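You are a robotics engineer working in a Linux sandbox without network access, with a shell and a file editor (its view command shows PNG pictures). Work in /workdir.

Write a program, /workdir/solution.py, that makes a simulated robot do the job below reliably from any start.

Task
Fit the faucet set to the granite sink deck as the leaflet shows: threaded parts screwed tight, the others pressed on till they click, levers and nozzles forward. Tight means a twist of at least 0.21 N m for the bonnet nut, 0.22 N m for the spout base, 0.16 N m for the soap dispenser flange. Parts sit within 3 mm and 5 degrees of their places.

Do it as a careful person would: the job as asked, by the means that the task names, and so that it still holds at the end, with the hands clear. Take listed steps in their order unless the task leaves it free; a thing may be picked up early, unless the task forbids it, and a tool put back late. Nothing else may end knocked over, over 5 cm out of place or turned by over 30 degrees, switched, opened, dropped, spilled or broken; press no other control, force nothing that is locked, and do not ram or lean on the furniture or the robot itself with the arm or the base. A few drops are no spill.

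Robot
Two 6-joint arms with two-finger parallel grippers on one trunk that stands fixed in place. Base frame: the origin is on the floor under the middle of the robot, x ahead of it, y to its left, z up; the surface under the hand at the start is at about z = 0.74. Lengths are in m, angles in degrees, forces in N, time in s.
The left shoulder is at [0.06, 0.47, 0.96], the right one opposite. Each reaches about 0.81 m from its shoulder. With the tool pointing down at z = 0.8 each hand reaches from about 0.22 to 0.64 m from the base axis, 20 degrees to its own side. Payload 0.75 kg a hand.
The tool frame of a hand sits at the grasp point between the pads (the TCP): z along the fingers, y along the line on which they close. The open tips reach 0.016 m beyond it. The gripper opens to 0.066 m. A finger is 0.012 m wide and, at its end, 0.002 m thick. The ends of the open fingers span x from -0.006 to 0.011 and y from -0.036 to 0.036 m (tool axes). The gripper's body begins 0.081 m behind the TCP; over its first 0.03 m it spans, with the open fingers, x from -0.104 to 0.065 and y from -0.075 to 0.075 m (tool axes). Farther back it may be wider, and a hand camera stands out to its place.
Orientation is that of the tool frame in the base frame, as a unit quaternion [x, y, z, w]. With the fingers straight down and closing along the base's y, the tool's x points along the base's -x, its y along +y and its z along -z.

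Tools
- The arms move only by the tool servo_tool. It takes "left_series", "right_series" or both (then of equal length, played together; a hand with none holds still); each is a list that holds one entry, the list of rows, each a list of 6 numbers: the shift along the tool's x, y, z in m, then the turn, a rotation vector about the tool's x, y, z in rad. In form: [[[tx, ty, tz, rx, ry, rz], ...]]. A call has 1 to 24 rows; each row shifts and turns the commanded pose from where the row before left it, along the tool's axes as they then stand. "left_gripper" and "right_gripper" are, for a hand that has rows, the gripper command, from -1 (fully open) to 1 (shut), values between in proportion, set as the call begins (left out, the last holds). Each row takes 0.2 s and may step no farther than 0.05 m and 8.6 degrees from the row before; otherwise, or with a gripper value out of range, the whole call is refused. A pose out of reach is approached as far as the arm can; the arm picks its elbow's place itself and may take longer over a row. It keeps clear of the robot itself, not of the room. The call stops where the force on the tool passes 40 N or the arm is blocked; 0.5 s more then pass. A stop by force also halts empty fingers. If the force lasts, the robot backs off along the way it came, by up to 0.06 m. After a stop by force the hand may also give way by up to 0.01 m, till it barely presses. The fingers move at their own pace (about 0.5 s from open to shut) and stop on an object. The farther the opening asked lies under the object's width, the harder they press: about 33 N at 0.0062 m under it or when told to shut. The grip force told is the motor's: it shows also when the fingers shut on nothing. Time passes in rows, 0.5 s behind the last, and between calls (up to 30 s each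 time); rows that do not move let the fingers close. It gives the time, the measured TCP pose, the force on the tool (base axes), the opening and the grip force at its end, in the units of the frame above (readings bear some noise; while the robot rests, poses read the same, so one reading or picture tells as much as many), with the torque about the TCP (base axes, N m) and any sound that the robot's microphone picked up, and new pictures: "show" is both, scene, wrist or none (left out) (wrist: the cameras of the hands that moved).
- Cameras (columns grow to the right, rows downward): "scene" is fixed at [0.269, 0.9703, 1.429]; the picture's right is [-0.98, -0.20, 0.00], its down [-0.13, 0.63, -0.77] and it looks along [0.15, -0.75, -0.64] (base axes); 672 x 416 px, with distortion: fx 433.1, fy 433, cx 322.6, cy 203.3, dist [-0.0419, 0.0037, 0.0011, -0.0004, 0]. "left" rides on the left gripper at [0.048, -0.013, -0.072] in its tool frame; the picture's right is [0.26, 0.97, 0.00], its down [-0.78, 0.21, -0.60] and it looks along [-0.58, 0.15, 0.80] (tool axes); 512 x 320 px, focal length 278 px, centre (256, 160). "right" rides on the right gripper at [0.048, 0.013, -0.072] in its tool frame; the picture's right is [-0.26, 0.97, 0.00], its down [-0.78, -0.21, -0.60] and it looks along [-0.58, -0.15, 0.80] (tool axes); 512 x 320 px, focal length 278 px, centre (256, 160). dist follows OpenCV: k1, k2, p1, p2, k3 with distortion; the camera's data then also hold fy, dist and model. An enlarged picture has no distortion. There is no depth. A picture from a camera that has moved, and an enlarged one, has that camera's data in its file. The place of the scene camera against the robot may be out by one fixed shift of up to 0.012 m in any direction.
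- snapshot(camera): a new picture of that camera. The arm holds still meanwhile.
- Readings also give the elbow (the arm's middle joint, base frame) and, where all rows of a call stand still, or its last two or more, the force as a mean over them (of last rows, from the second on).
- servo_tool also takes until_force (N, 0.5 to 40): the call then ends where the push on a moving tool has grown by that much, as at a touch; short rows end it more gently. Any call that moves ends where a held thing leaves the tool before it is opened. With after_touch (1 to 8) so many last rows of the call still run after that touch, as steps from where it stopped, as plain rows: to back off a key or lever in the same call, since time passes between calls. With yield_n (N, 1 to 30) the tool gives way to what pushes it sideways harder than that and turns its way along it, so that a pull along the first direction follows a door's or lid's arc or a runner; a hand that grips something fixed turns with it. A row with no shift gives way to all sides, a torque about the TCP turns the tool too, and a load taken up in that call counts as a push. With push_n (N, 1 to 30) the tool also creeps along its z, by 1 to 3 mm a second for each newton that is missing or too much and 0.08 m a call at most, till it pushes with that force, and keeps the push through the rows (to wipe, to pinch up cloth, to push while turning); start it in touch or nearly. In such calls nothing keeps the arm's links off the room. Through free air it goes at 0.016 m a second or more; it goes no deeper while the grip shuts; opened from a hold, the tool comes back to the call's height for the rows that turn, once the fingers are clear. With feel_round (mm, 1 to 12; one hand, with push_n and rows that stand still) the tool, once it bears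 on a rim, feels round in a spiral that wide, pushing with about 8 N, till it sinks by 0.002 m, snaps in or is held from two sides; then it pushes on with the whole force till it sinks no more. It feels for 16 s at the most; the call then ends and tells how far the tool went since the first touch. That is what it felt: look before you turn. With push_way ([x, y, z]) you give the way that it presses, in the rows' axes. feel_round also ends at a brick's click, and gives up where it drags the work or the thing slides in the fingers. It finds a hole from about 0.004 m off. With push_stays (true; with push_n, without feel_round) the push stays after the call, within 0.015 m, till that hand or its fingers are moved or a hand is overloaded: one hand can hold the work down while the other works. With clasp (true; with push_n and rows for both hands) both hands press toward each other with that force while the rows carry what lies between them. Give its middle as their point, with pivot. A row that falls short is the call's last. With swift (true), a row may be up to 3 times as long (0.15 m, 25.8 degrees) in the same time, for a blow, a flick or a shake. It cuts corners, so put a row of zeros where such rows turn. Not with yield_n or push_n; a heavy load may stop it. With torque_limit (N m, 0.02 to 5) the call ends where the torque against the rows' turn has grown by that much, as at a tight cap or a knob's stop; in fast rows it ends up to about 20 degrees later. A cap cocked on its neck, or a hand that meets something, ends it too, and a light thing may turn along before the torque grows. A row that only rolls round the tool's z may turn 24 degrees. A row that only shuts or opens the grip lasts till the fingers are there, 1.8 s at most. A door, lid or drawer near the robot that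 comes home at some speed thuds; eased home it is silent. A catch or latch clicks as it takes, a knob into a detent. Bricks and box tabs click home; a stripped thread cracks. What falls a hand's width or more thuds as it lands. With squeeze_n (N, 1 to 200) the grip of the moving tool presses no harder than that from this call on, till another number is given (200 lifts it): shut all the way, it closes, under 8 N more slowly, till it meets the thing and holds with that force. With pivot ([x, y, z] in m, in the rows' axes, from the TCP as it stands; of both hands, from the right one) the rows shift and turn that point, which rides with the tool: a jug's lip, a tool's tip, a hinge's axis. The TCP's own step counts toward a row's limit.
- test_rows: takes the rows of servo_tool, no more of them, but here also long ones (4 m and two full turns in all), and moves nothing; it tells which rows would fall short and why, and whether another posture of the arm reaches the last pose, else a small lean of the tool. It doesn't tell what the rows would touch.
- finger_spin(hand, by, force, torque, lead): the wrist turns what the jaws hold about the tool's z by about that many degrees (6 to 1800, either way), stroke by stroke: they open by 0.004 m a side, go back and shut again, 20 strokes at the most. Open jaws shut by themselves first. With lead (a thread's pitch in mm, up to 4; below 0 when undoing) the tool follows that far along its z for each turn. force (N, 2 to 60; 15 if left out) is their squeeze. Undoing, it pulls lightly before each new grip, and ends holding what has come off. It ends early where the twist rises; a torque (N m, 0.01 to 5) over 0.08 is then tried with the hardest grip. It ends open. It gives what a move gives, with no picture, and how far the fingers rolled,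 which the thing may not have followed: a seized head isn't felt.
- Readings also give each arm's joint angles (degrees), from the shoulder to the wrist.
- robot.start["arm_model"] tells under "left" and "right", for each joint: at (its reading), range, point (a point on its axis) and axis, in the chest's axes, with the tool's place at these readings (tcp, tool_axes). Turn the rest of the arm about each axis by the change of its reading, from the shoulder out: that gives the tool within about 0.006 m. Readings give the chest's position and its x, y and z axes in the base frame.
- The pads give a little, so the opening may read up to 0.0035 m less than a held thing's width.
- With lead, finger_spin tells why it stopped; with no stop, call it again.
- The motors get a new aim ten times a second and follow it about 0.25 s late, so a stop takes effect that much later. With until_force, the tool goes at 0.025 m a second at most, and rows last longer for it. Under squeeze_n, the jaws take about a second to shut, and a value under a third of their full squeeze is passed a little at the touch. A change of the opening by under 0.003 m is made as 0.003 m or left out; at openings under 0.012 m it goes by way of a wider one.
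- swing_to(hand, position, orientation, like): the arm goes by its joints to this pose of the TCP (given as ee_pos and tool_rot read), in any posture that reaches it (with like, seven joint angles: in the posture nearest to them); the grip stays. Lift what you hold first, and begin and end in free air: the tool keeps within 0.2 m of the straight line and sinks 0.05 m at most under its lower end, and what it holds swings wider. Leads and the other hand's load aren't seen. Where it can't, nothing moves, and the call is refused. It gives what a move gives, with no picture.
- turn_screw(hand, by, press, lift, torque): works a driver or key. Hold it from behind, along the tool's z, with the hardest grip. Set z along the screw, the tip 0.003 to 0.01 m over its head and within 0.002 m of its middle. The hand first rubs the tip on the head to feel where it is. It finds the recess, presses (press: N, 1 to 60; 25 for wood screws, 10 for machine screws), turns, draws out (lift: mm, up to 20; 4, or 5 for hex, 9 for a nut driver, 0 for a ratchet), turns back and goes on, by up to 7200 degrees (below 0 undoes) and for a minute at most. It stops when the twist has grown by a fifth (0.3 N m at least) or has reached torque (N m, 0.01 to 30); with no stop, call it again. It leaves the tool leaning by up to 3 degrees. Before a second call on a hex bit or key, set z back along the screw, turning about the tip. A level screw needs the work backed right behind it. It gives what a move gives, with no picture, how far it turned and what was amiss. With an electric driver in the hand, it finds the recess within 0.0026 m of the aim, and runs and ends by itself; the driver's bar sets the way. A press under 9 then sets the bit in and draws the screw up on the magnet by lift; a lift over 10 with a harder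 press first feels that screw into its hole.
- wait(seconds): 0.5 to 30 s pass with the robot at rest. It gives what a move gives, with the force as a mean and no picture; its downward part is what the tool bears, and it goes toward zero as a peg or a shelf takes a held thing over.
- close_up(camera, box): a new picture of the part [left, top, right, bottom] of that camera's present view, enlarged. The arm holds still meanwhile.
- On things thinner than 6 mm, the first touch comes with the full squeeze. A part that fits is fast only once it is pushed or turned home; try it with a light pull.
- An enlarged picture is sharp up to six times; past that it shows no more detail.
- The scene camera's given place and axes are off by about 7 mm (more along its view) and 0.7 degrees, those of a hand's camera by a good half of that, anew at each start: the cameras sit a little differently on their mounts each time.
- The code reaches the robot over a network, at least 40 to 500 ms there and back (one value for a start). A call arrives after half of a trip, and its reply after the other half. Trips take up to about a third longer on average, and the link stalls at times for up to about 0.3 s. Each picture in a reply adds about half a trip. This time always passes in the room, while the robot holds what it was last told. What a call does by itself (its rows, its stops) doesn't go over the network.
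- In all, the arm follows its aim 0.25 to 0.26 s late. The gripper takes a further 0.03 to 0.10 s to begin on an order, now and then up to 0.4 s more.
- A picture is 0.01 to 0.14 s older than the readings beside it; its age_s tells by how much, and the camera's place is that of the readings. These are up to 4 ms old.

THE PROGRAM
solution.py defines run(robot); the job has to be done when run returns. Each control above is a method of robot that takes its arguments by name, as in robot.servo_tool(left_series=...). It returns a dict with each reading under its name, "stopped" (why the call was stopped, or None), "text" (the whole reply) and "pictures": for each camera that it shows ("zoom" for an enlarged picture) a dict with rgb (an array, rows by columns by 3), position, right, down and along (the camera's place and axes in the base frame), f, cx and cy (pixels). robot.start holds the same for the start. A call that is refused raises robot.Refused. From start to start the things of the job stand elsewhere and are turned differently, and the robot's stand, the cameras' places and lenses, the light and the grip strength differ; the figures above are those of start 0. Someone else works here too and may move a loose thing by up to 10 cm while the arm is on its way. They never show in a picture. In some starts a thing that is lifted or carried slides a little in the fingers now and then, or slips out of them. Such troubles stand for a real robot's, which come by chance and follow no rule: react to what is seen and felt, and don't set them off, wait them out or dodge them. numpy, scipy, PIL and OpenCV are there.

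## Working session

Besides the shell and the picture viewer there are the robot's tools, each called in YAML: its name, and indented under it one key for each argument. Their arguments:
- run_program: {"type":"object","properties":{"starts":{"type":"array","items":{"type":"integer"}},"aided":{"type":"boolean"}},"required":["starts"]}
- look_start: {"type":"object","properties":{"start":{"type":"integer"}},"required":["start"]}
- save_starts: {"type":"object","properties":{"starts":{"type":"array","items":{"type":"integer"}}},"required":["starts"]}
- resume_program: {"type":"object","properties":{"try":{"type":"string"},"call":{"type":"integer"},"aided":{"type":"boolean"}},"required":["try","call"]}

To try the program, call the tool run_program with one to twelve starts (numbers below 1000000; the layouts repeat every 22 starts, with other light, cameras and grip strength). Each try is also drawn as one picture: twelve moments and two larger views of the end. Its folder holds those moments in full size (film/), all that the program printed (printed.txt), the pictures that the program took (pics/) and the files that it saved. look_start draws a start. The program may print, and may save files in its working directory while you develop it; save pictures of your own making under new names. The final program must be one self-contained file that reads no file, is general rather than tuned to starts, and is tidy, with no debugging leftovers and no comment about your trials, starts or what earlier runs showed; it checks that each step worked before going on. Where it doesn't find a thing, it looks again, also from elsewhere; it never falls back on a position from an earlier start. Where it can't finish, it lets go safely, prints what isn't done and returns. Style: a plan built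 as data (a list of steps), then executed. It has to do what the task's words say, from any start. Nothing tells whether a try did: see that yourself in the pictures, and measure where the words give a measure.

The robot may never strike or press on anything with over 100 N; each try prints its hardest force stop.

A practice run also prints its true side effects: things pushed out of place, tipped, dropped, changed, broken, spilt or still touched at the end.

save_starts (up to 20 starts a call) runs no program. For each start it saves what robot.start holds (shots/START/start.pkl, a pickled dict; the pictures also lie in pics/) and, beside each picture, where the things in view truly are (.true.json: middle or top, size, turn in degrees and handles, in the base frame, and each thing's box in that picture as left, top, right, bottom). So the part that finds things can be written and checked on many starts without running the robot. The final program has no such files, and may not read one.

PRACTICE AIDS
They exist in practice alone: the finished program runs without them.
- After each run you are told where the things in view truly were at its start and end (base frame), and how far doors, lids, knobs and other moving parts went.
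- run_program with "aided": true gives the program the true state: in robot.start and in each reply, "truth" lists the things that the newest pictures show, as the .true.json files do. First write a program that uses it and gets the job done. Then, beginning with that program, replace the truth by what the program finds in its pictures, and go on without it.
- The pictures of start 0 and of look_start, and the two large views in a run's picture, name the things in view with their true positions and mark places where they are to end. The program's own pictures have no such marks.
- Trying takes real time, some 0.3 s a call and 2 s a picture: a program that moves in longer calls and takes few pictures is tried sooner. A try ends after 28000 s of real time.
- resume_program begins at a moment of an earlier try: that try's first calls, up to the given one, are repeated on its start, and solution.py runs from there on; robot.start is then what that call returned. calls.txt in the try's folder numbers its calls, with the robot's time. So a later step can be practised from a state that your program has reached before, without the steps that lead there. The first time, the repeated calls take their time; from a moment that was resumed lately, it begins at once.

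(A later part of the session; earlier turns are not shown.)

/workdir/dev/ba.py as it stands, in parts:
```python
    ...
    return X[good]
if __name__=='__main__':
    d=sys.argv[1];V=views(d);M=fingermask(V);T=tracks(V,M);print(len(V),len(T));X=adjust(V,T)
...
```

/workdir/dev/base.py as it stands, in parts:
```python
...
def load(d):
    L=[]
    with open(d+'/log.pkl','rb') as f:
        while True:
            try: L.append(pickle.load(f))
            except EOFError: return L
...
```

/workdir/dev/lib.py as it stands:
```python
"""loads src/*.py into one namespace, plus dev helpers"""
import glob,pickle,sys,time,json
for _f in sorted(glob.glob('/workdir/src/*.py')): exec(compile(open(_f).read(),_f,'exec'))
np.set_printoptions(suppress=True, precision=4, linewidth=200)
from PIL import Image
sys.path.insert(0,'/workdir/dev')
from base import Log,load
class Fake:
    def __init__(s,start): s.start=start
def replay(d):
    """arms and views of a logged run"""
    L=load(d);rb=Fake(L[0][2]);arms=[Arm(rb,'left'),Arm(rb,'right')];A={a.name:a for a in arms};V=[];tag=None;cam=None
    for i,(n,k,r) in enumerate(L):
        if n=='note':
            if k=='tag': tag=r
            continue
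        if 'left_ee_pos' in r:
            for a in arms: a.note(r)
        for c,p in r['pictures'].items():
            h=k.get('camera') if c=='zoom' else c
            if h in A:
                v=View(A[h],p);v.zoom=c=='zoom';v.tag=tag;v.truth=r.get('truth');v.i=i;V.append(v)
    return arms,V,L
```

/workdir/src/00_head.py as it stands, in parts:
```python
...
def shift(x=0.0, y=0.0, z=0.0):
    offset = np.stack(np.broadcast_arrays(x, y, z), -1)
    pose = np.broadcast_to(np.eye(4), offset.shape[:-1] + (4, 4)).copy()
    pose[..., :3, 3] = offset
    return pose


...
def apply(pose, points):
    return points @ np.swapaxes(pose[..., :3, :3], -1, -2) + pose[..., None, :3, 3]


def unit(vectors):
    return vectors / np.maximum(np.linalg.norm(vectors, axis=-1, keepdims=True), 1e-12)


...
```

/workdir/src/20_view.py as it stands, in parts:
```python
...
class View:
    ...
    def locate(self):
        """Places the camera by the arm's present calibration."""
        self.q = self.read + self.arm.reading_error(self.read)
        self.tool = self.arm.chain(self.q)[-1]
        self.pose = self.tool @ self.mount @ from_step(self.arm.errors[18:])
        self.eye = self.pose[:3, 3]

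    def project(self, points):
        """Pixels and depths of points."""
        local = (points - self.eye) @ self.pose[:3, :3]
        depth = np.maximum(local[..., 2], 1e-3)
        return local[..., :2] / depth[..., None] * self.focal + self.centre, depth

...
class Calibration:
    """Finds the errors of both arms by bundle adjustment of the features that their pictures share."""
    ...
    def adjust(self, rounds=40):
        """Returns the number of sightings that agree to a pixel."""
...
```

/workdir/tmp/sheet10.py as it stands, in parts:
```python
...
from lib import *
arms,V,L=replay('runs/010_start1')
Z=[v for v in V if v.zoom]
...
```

View /workdir/tmp/z0.png

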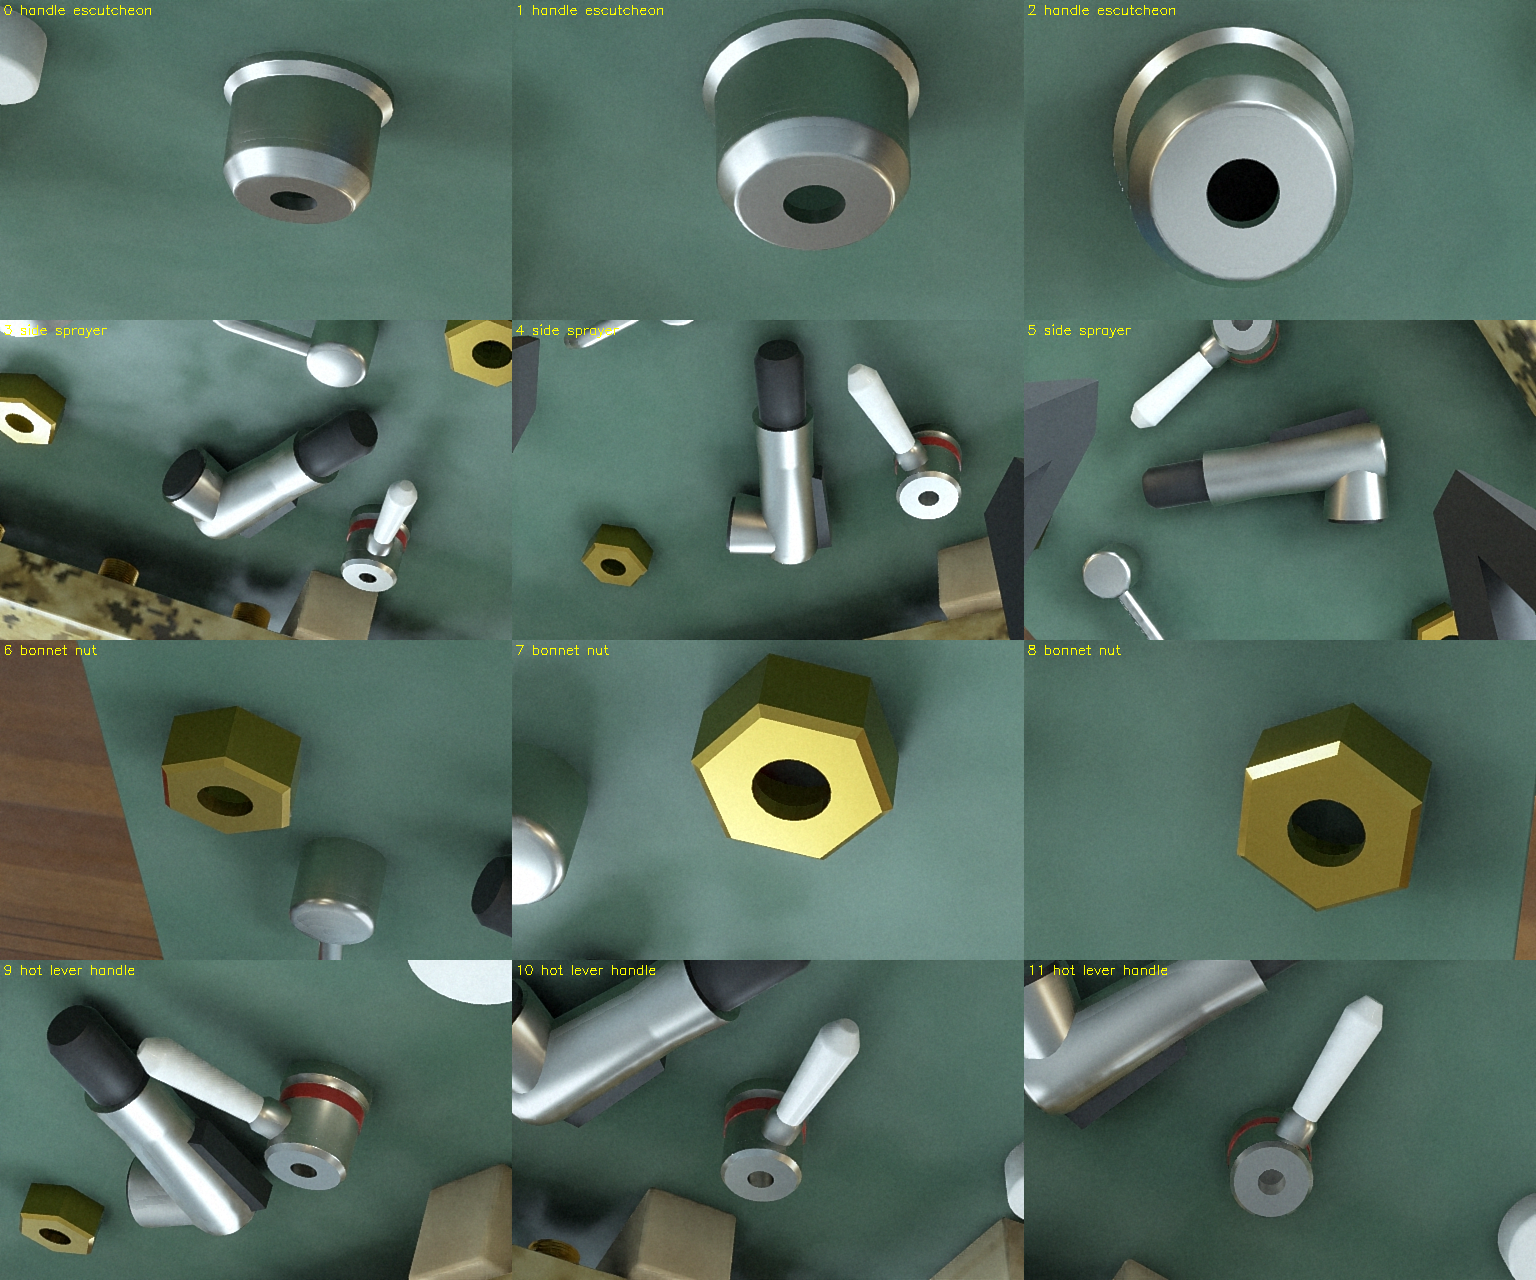

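View /workdir/tmp/z1.png

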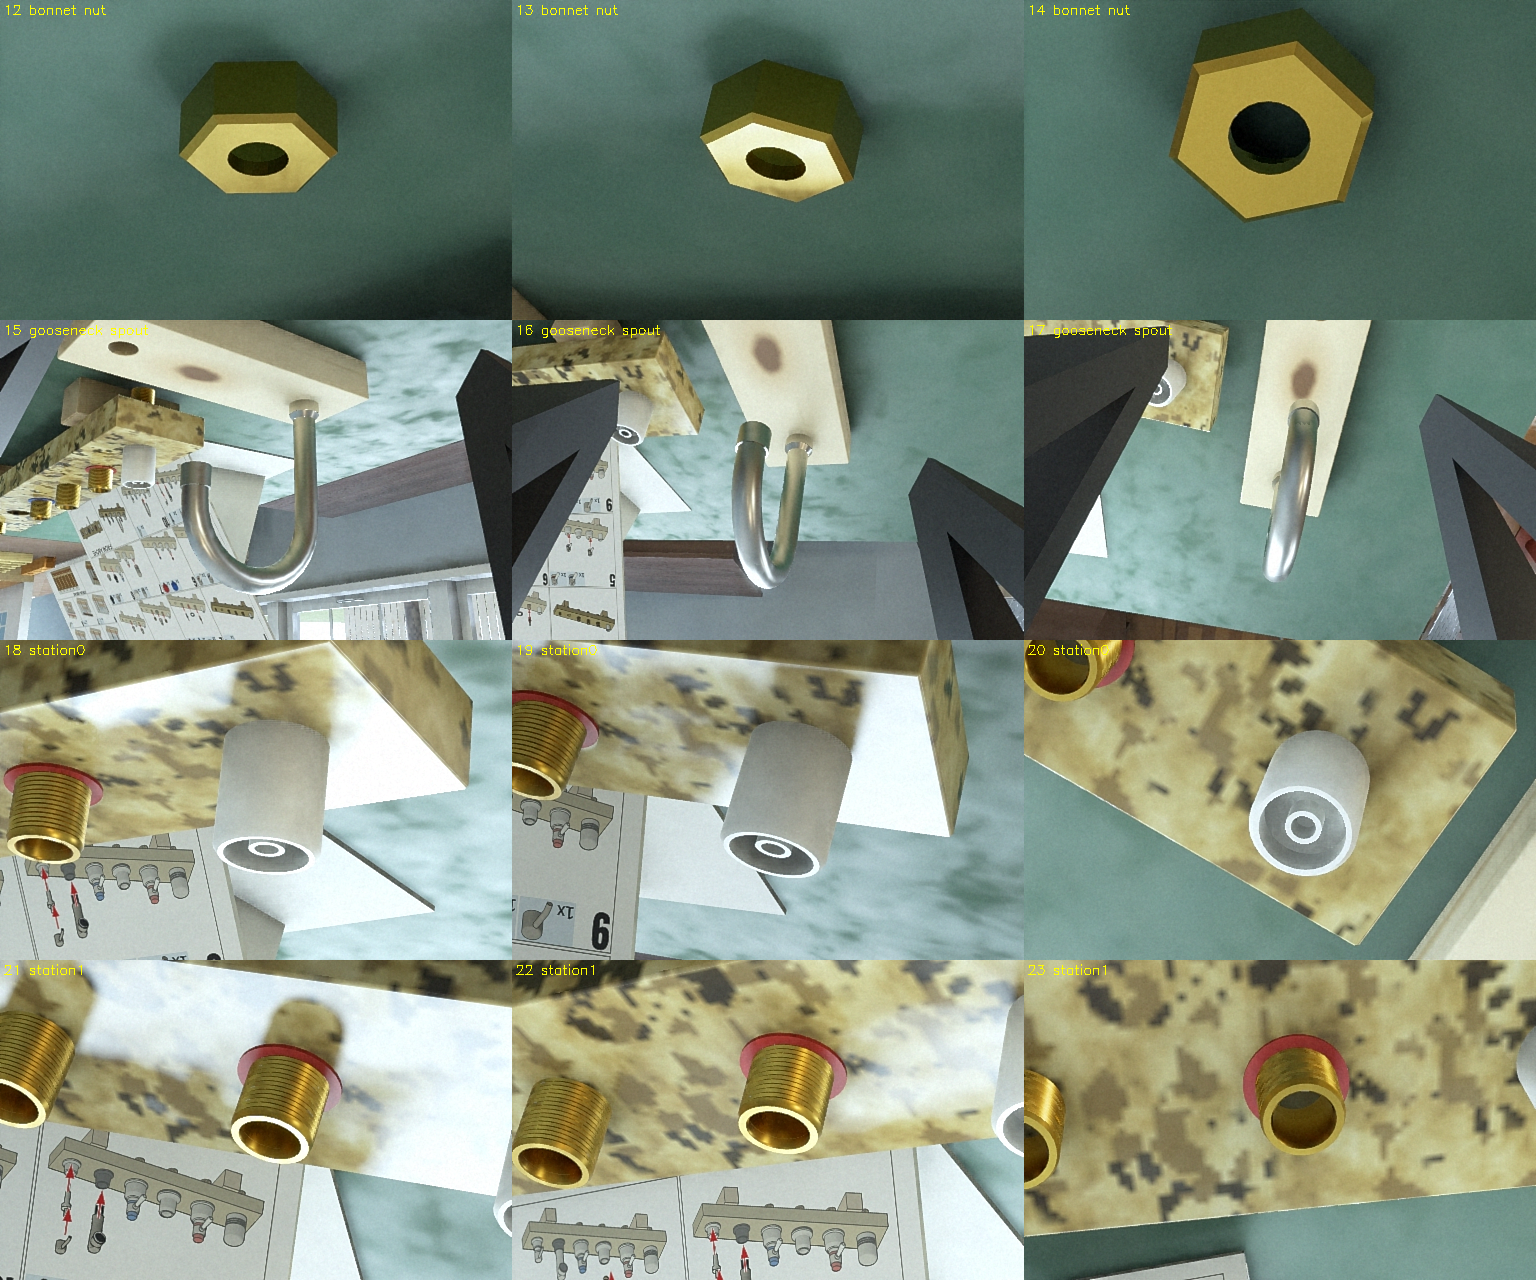

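View /workdir/tmp/z2.png

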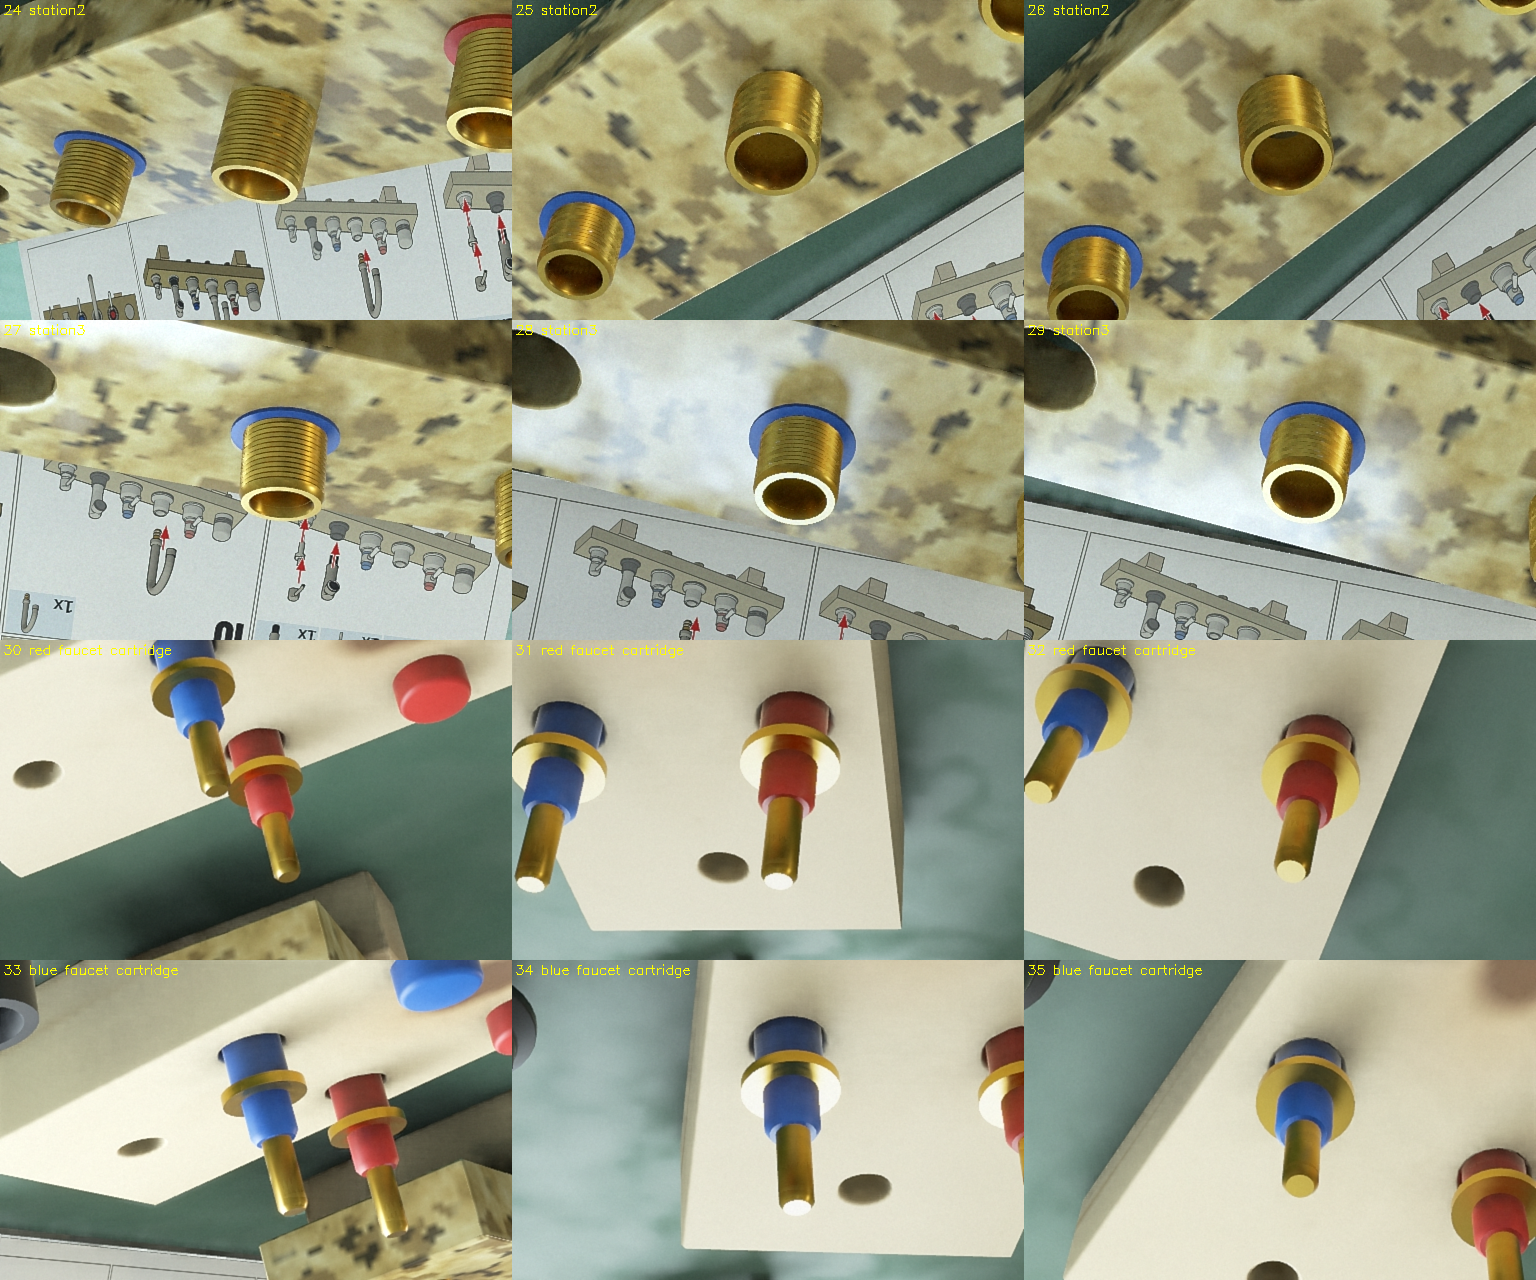

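View /workdir/tmp/z3.png

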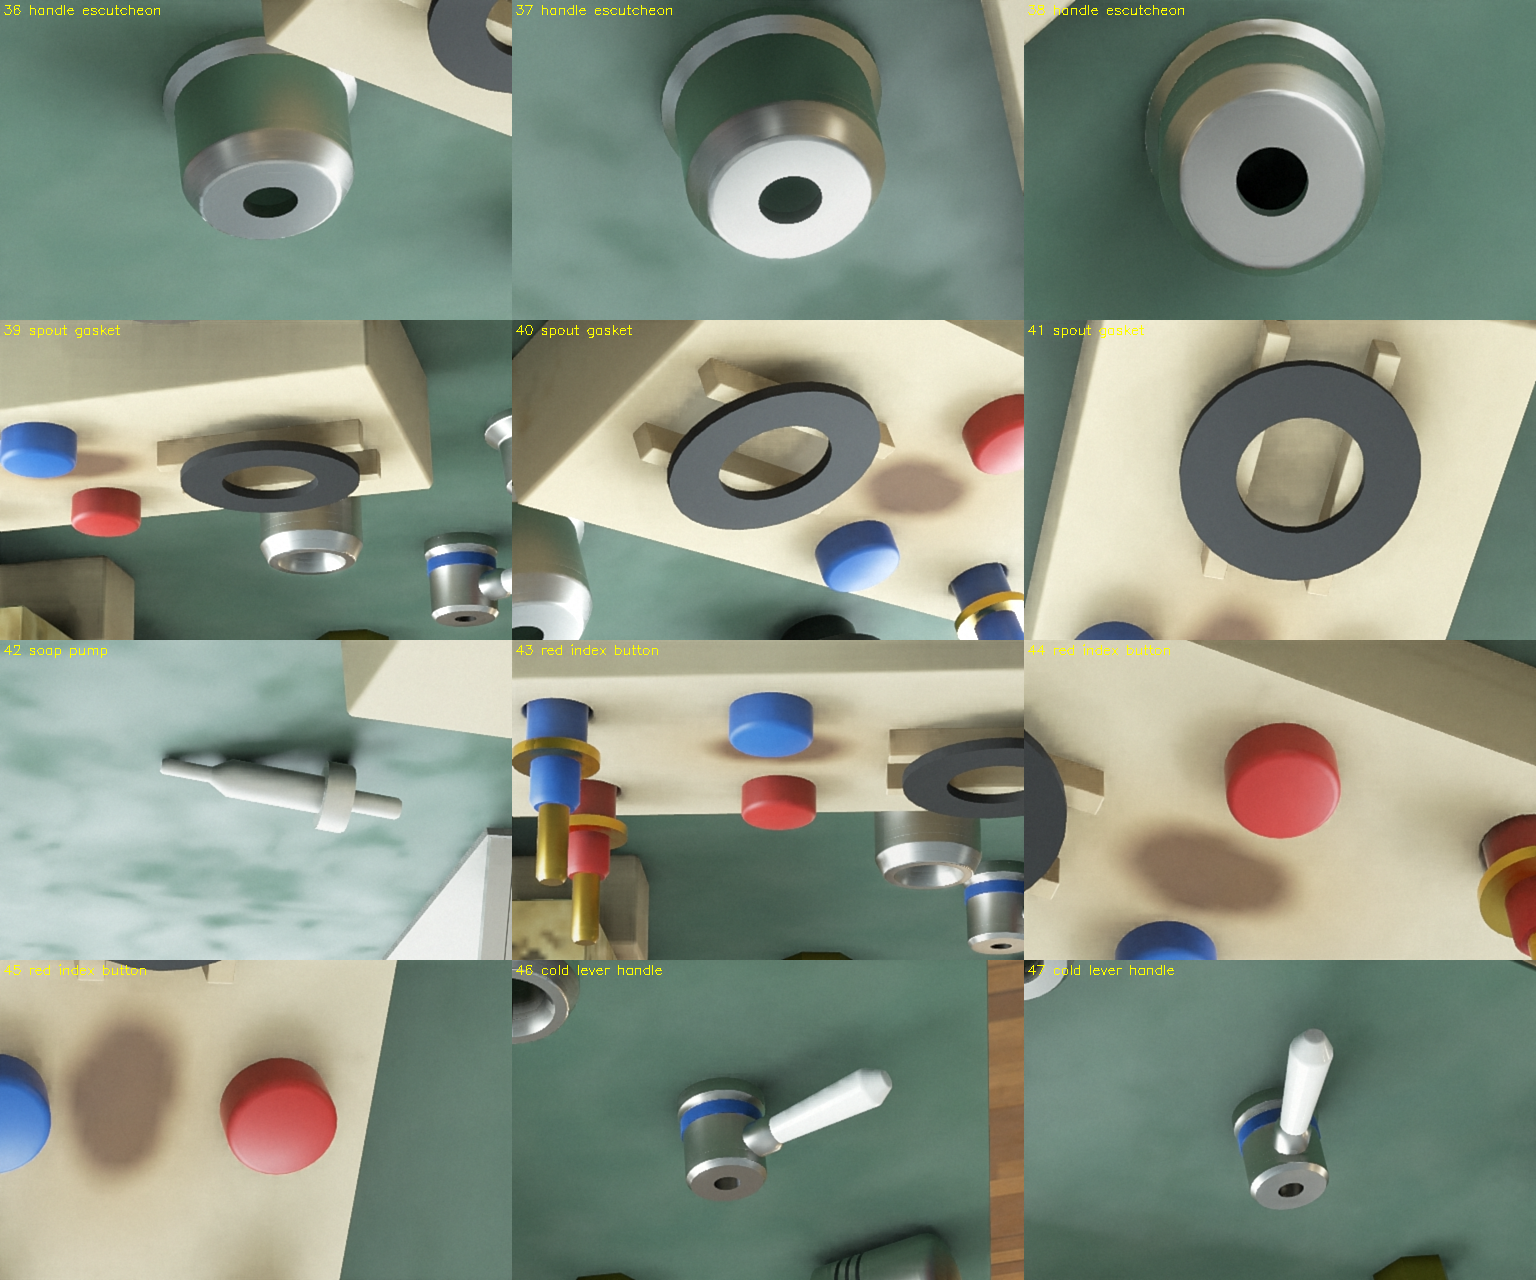

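View /workdir/tmp/z4.png

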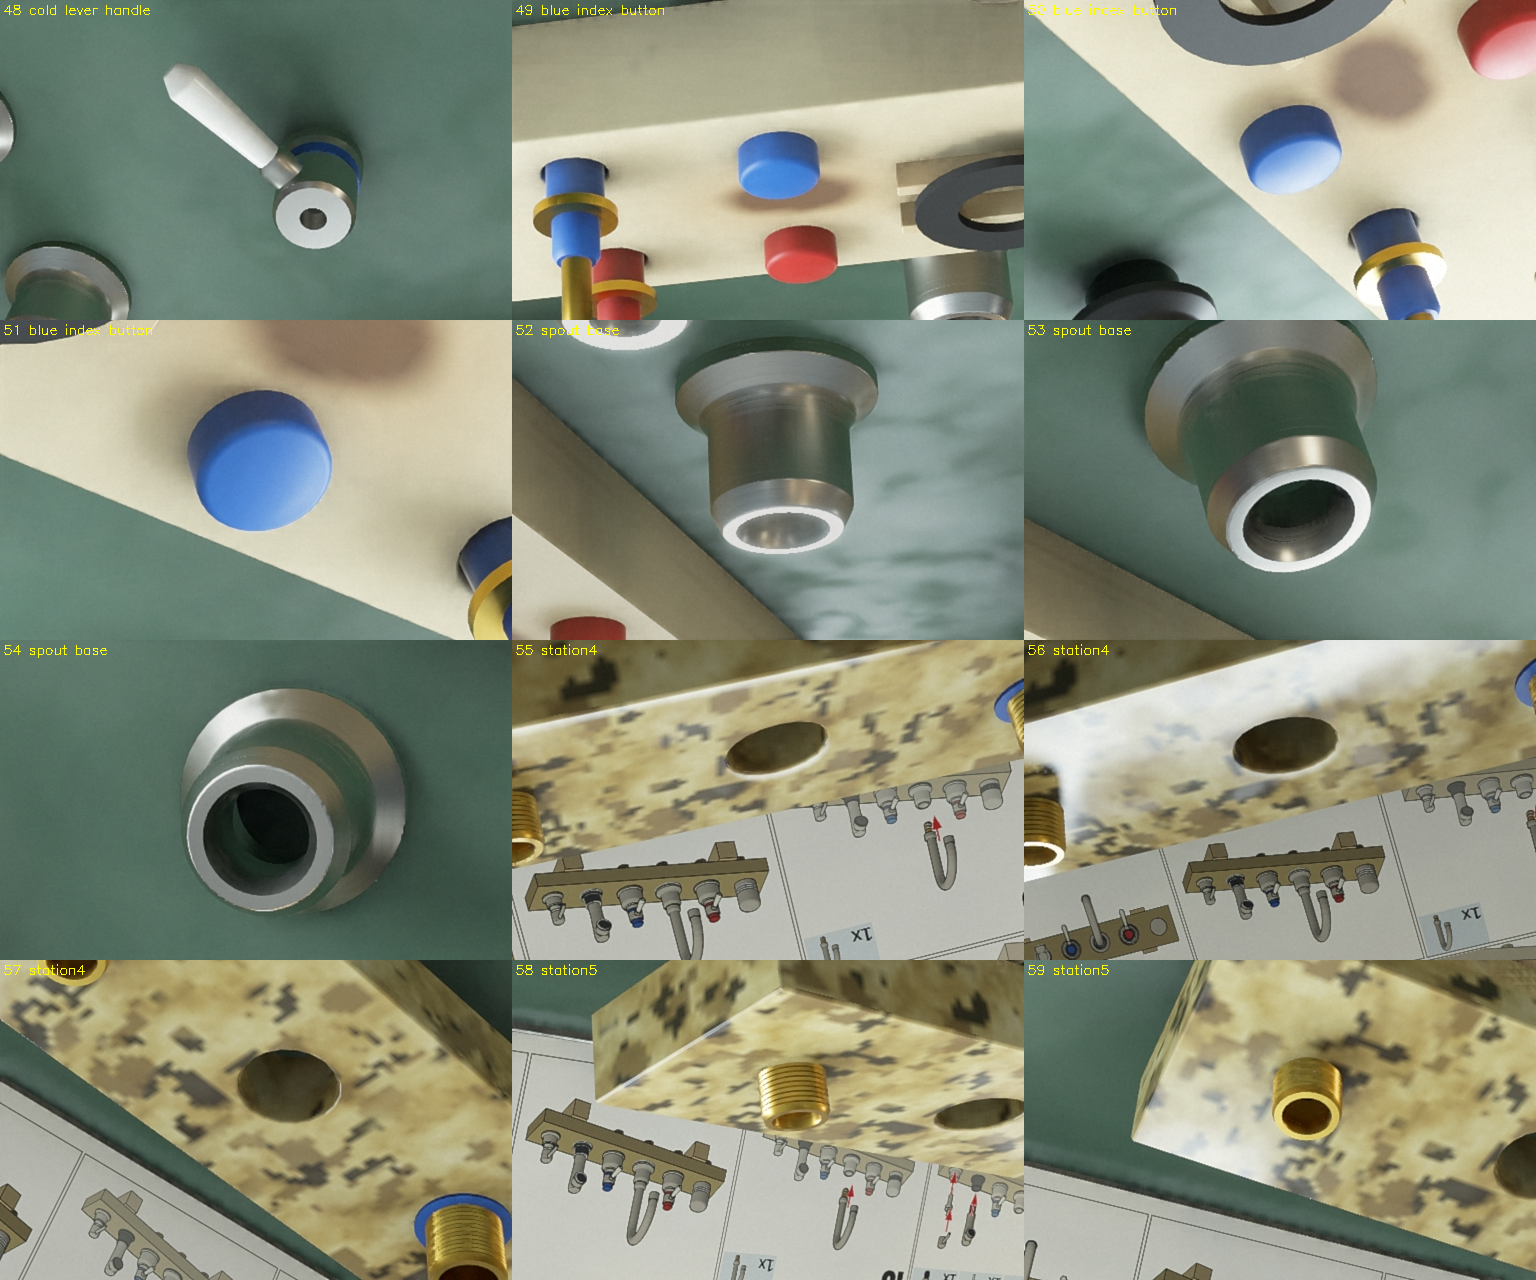

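View /workdir/tmp/g.png

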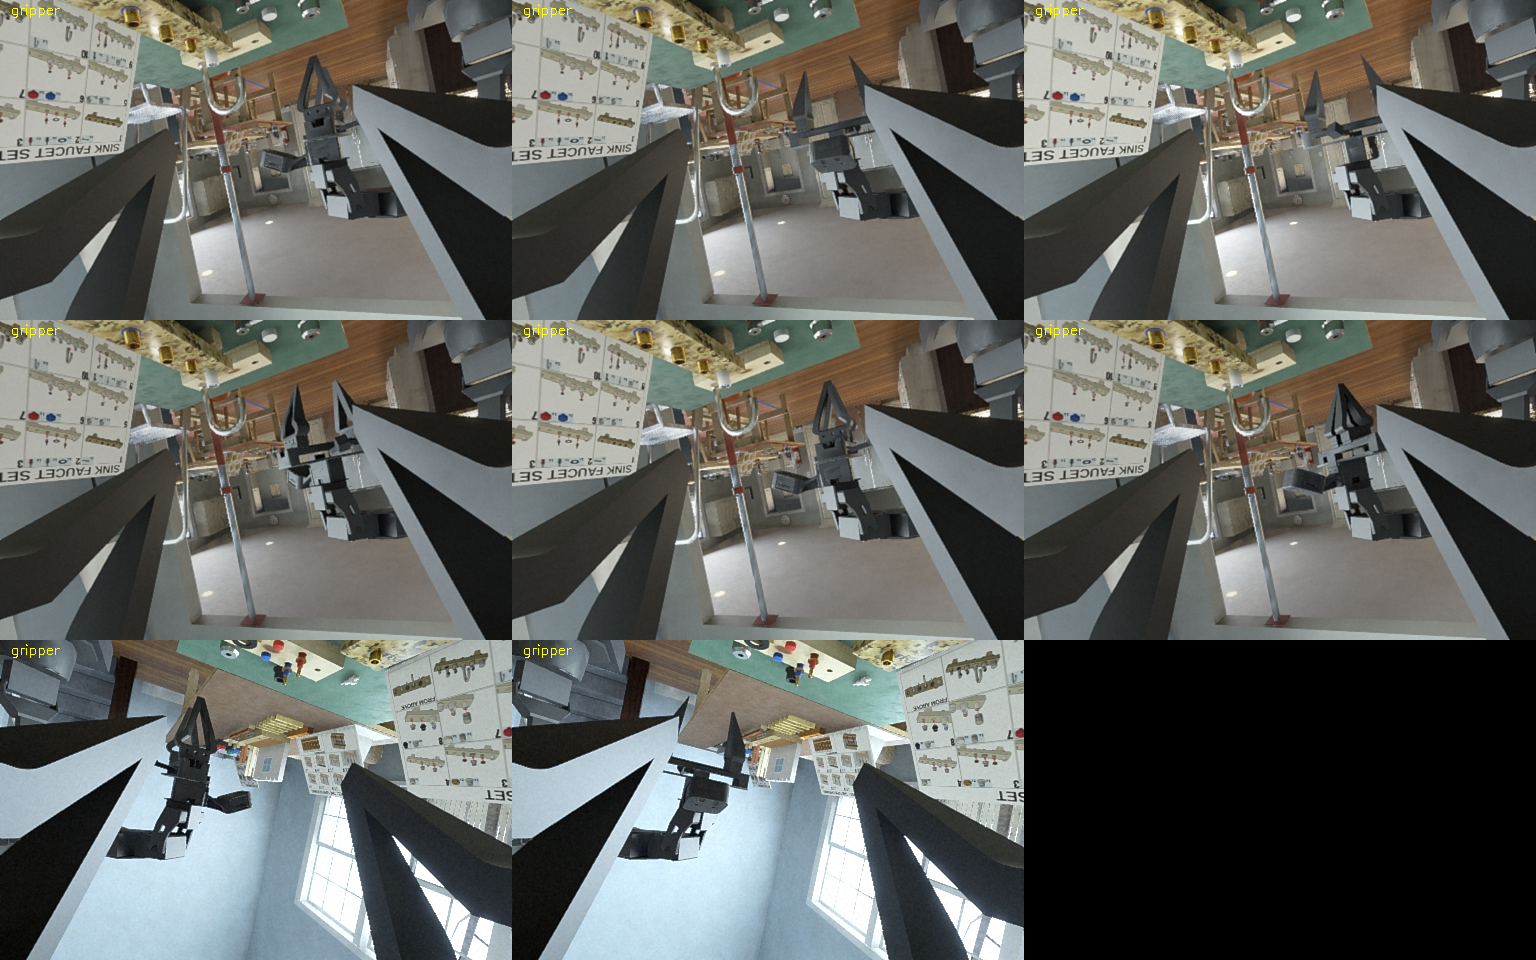

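```bash
cd /workdir; cat > tmp/cal10.py <<'E'
import sys; sys.path.insert(0,'/workdir/dev')
from lib import *
arms,V,L=replay('runs/010_start1')
cal=Calibration(arms);t=time.time()
for v in V:
    if v.tag=='cal' and not v.zoom: cal.add(v)
print(len(cal.views),cal.adjust(),time.time()-t)
for a in arms: print(np.degrees(a.errors[:18]).round(2),a.errors[18:21]*1e3,np.degrees(a.errors[21:]))
P=cal.points;h,e=np.histogram(P[:,2],np.arange(.73,.83,.001));print([(round(x,3),int(n)) for x,n in zip(e,h) if n>8])
things=[r for n,k,r in L if n=='note' and k=='things'][0]
pickle.dump(([a.errors for a in arms],things),open('tmp/cal10.pkl','wb'))
E
python3 tmp/cal10.py
cat > dev/rz.py <<'E'
from lib import *
def grads(v,s=0.8):
    if not hasattr(v,'g'):
        im=np.sqrt(cv2.GaussianBlur(v.rgb.astype(np.float32),(0,0),s)+4)
        v.g=np.dstack([cv2.Sobel(im,cv2.CV_32F,1,0)/8,cv2.Sobel(im,cv2.CV_32F,0,1)/8])
    return v.g
def samp(im,px):
    sh=px.shape[:-1];p=px.reshape(-1,2).astype(np.float32);n=len(p);pad=-n%1000
    p=np.vstack([p,np.zeros((pad,2),np.float32)]).reshape(-1,1000,2)
    o=np.dstack([cv2.remap(np.ascontiguousarray(im[...,k:k+3]),p,None,cv2.INTER_LINEAR) for k in range(0,im.shape[2],3)])
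    return o.reshape(-1,im.shape[2])[:n].reshape(sh+(-1,))
def rzmap(vs,T,rs,zs,n=72):
    """mean oriented edge response of circles (r,z) about the z axis of pose T"""
    a=np.arange(n)*2*np.pi/n;c=np.c_[np.cos(a),np.sin(a),0*a];t=np.c_[-np.sin(a),np.cos(a),0*a]
    P=apply(T,(rs[None,:,None,None]*c+zs[:,None,None,None]*UP).reshape(-1,3)).reshape(len(zs),len(rs),n,3);t=t@T[:3,:3].T
    out=[]
    for v in vs:
        p,_=v.project(P);d=unit(v.project(P+t*1e-4)[0]-p);g=samp(grads(v),p)
        across=np.linalg.norm(g[...,:3]*d[...,1:]-g[...,3:]*d[...,:1],axis=-1);along=np.linalg.norm(g[...,:3]*d[...,:1]+g[...,3:]*d[...,1:],axis=-1)
        e=np.maximum(across-3*along,0);out.append((e/(e+.25)).mean(-1))
    return np.array(out)
def side(v,T,rs,zs):
    """picture resampled on the plane through the axis that faces the camera"""
    u=unit(np.cross(T[:3,2],v.eye-T[:3,3]))
    return samp(v.rgb,v.project(T[:3,3]+rs[None,:,None]*u+zs[:,None,None]*T[:3,2])[0])
E
```

```text
103 15480 42.91179966926575
[-0.55  0.88  0.21  3.23  2.13  1.39  0.   -0.02 -0.07  0.04  0.02 -0.    0.    0.    0.   -0.   -0.01 -0.02] [-0.1853  1.2506 -0.0718] [-0.0277 -0.2428 -0.1875]
[ 0.65  0.36 -0.01 -0.27 -0.37  1.88  0.    0.    0.02  0.17  0.08  0.    0.    0.   -0.   -0.02 -0.    0.02] [-0.5399 -0.9264  0.6183] [ 0.3037 -0.5277 -0.3842]
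[(np.float64(0.732), 9), (np.float64(0.733), 14), (np.float64(0.734), 22), (np.float64(0.735), 17), (np.float64(0.736), 9), (np.float64(0.746), 13), (np.float64(0.749), 12), (np.float64(0.75), 11), (np.float64(0.751), 11), (np.float64(0.753), 9), (np.float64(0.754), 10), (np.float64(0.755), 12), (np.float64(0.756), 13), (np.float64(0.758), 11), (np.float64(0.759), 15), (np.float64(0.762), 12), (np.float64(0.763), 9), (np.float64(0.764), 14), (np.float64(0.765), 12), (np.float64(0.766), 13), (np.float64(0.768), 9), (np.float64(0.769), 25), (np.float64(0.77), 22), (np.float64(0.771), 22), (np.float64(0.772), 21), (np.float64(0.773), 23), (np.float64(0.774), 20), (np.float64(0.775), 35), (np.float64(0.776), 15), (np.float64(0.777), 21), (np.float64(0.778), 24), (np.float64(0.779), 32), (np.float64(0.78), 20), (np.float64(0.781), 27), (np.float64(0.782), 19), (np.float64(0.783), 22), (np.float64(0.784), 21), (np.float64(0.785), 24), (np.float64(0.786), 20), (np.float64(0.787), 16), (np.float64(0.788), 11), (np.float64(0.789), 13), (np.float64(0.79), 11), (np.float64(0.791), 15), (np.float64(0.792), 14), (np.float64(0.793), 22), (np.float64(0.794), 16), (np.float64(0.795), 10), (np.float64(0.796), 22), (np.float64(0.797), 19), (np.float64(0.798), 25), (np.float64(0.799), 53), (np.float64(0.8), 112), (np.float64(0.801), 228), (np.float64(0.802), 252), (np.float64(0.803), 221), (np.float64(0.804), 35), (np.float64(0.805), 23), (np.float64(0.806), 12), (np.float64(0.811), 9), (np.float64(0.814), 9), (np.float64(0.815), 10)]
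```

```bash
cd /workdir; cat > tmp/prof.py <<'E'
import sys; sys.path.insert(0,'/workdir/dev')
from rz import *
from scipy.optimize import minimize
arms,V,L=replay('runs/010_start1');E,things=pickle.load(open('tmp/cal10.pkl','rb'))
for a,e in zip(arms,E): a.errors=e
for v in V: v.locate()
Z=[v for v in V if v.zoom]
def panel(vs,Ts,z0,z1,rmax,name,s=8):
    rs=np.arange(0,rmax*s)/s*MM;zs=np.arange(z1*s,z0*s,-1)/s*MM
    M=np.array([rzmap([v],T,rs,zs,48)[0] for v,T in zip(vs,Ts)])
    ims=[np.clip(M[:3].transpose(1,2,0)*350,0,255).astype(np.uint8)]
    ims+=[side(vs[0],Ts[0],np.arange(-rmax*s,rmax*s)/s*MM,zs)]
    im=np.ascontiguousarray(np.hstack(ims))
    m=M.mean(0);pk=np.argwhere((m==ndimage.maximum_filter(m,7))&(m>.2));pk=sorted(pk,key=lambda p:-m[tuple(p)])[:14]
    print(name,' '.join(f'({rs[j]*1e3:.1f},{zs[i]*1e3:.1f}:{m[i,j]:.2f})' for i,j in sorted(map(tuple,pk))))
    for z in range(z0,z1):
        if z%5==0: cv2.line(im,(0,(z1-z)*s),(5,(z1-z)*s),(255,255,0));cv2.putText(im,str(z),(7,(z1-z)*s+4),0,.35,(255,255,0))
    for r in range(0,rmax,5):
        for x in (r*s,(2*rmax+r)*s,(2*rmax-r)*s): cv2.line(im,(x,0),(x,6),(255,255,0))
    return im
def centre(vs,p,z0,z1,rmax):
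    rs=np.arange(3,rmax,.4)*MM;zs=np.arange(z0,z1,.6)*MM
    f=lambda d:-(rzmap(vs,shift(p[0]+d[0]*MM,p[1]+d[1]*MM,.74),rs,zs,24).mean(0)**4).sum()
    g=[(x,y) for x in np.arange(-3,3.1,1.5) for y in np.arange(-3,3.1,1.5)];d=min(g,key=f)
    r=minimize(f,d,method='Nelder-Mead',options=dict(xatol=.05,fatol=1,initial_simplex=np.array(d)+[[0,0],[.7,0],[0,.7]]));print('  d',r.x,end=' ')
    return shift(p[0]+r.x[0]*MM,p[1]+r.x[1]*MM,.74)
if __name__=='__main__':
    ims=[]
    for i,z0,z1,rm in((0,-4,42,28),(36,-4,42,28),(52,-4,46,28),(12,-4,22,22),(39,38,54,28),(43,36,54,16),(30,36,90,16),(33,36,90,16)):
        vs=Z[i:i+3];T=centre(vs,vs[0].tag[1],z0,z1,rm);ims.append(panel(vs,[T]*3,z0,z1,rm,vs[0].tag[0]))
    S=np.zeros((1250,1400,3),np.uint8)
    for im,(y,x) in zip(ims,((0,0),(0,690),(380,0),(380,690),(620,690),(800,0),(800,500),(800,950))): S[y:y+im.shape[0],x:x+im.shape[1]]=im
    Image.fromarray(S).save('tmp/a.png')
E
time python3 tmp/prof.py
```

```text
  d [-9.1522  3.9395] handle escutcheon (5.8,31.9:0.31) (17.5,31.0:0.55) (7.0,30.9:0.88) (18.2,30.6:0.55) (6.9,27.4:0.26) (7.2,26.8:0.28) (5.8,25.6:0.22) (22.5,24.0:0.45) (20.8,22.8:0.26) (21.9,21.2:0.20) (21.8,20.2:0.21) (23.2,2.8:0.24) (23.1,1.0:0.45) (25.9,-2.3:0.47)
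  d [-1.6405  2.6967] handle escutcheon (7.0,32.8:0.93) (18.1,32.4:0.62) (6.6,29.2:0.28) (22.4,25.8:0.45) (21.6,23.4:0.24) (23.0,2.8:0.42) (25.8,-0.8:0.36)
  d [-4.211   2.7819] spout base (11.6,36.4:0.87) (15.1,36.1:0.79) (13.2,35.1:0.31) (9.9,34.1:0.32) (10.9,31.6:0.21) (9.5,31.5:0.23) (17.9,30.2:0.47) (17.1,29.5:0.27) (13.9,28.6:0.22) (17.8,27.8:0.21) (9.1,26.0:0.23) (19.9,5.5:0.35) (25.9,0.0:0.48) (25.8,-3.8:0.29)
  d [-6.7759  4.4327] bonnet nut (0.0,16.8:0.21) (3.9,14.5:0.23) (7.0,12.5:0.92) (14.5,12.4:0.42) (13.6,11.2:0.20) (16.1,10.8:0.38) (4.0,10.5:0.24) (10.6,9.8:0.21) (5.8,9.4:0.20) (12.6,8.4:0.22) (7.5,8.0:0.25) (0.0,7.9:0.20) (9.8,6.5:0.21) (3.6,5.4:0.22)
  d [-2.832   3.2993] spout gasket (3.4,49.4:0.23) (14.0,45.5:0.72) (25.9,45.5:0.76) (13.5,43.4:0.52) (26.5,43.4:0.50) (15.5,41.8:0.29) (14.4,41.0:0.27) (20.1,40.6:0.21) (18.4,39.4:0.23) (17.8,39.2:0.24) (16.2,38.4:0.22)
  d [-2.2979  3.2087] red index button (10.2,43.1:0.52) (11.0,42.1:0.47)
  d [-2.3608  4.2539] red faucet cartridge (2.9,80.5:0.55) (4.1,79.1:0.29) (5.4,60.5:0.26) (3.6,60.0:0.29) (6.5,58.4:0.24) (11.5,48.4:0.51) (6.2,48.1:0.30) (11.4,45.2:0.34)
  d [-2.315   4.0688] blue faucet cartridge (2.9,80.9:0.56) (3.9,79.8:0.30) (3.8,60.6:0.41) (5.2,60.6:0.26) (6.2,48.6:0.33) (11.4,48.6:0.56) (11.2,45.5:0.40)
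real	0m50.620s
user	0m56.767s
sys	0m5.627s
```

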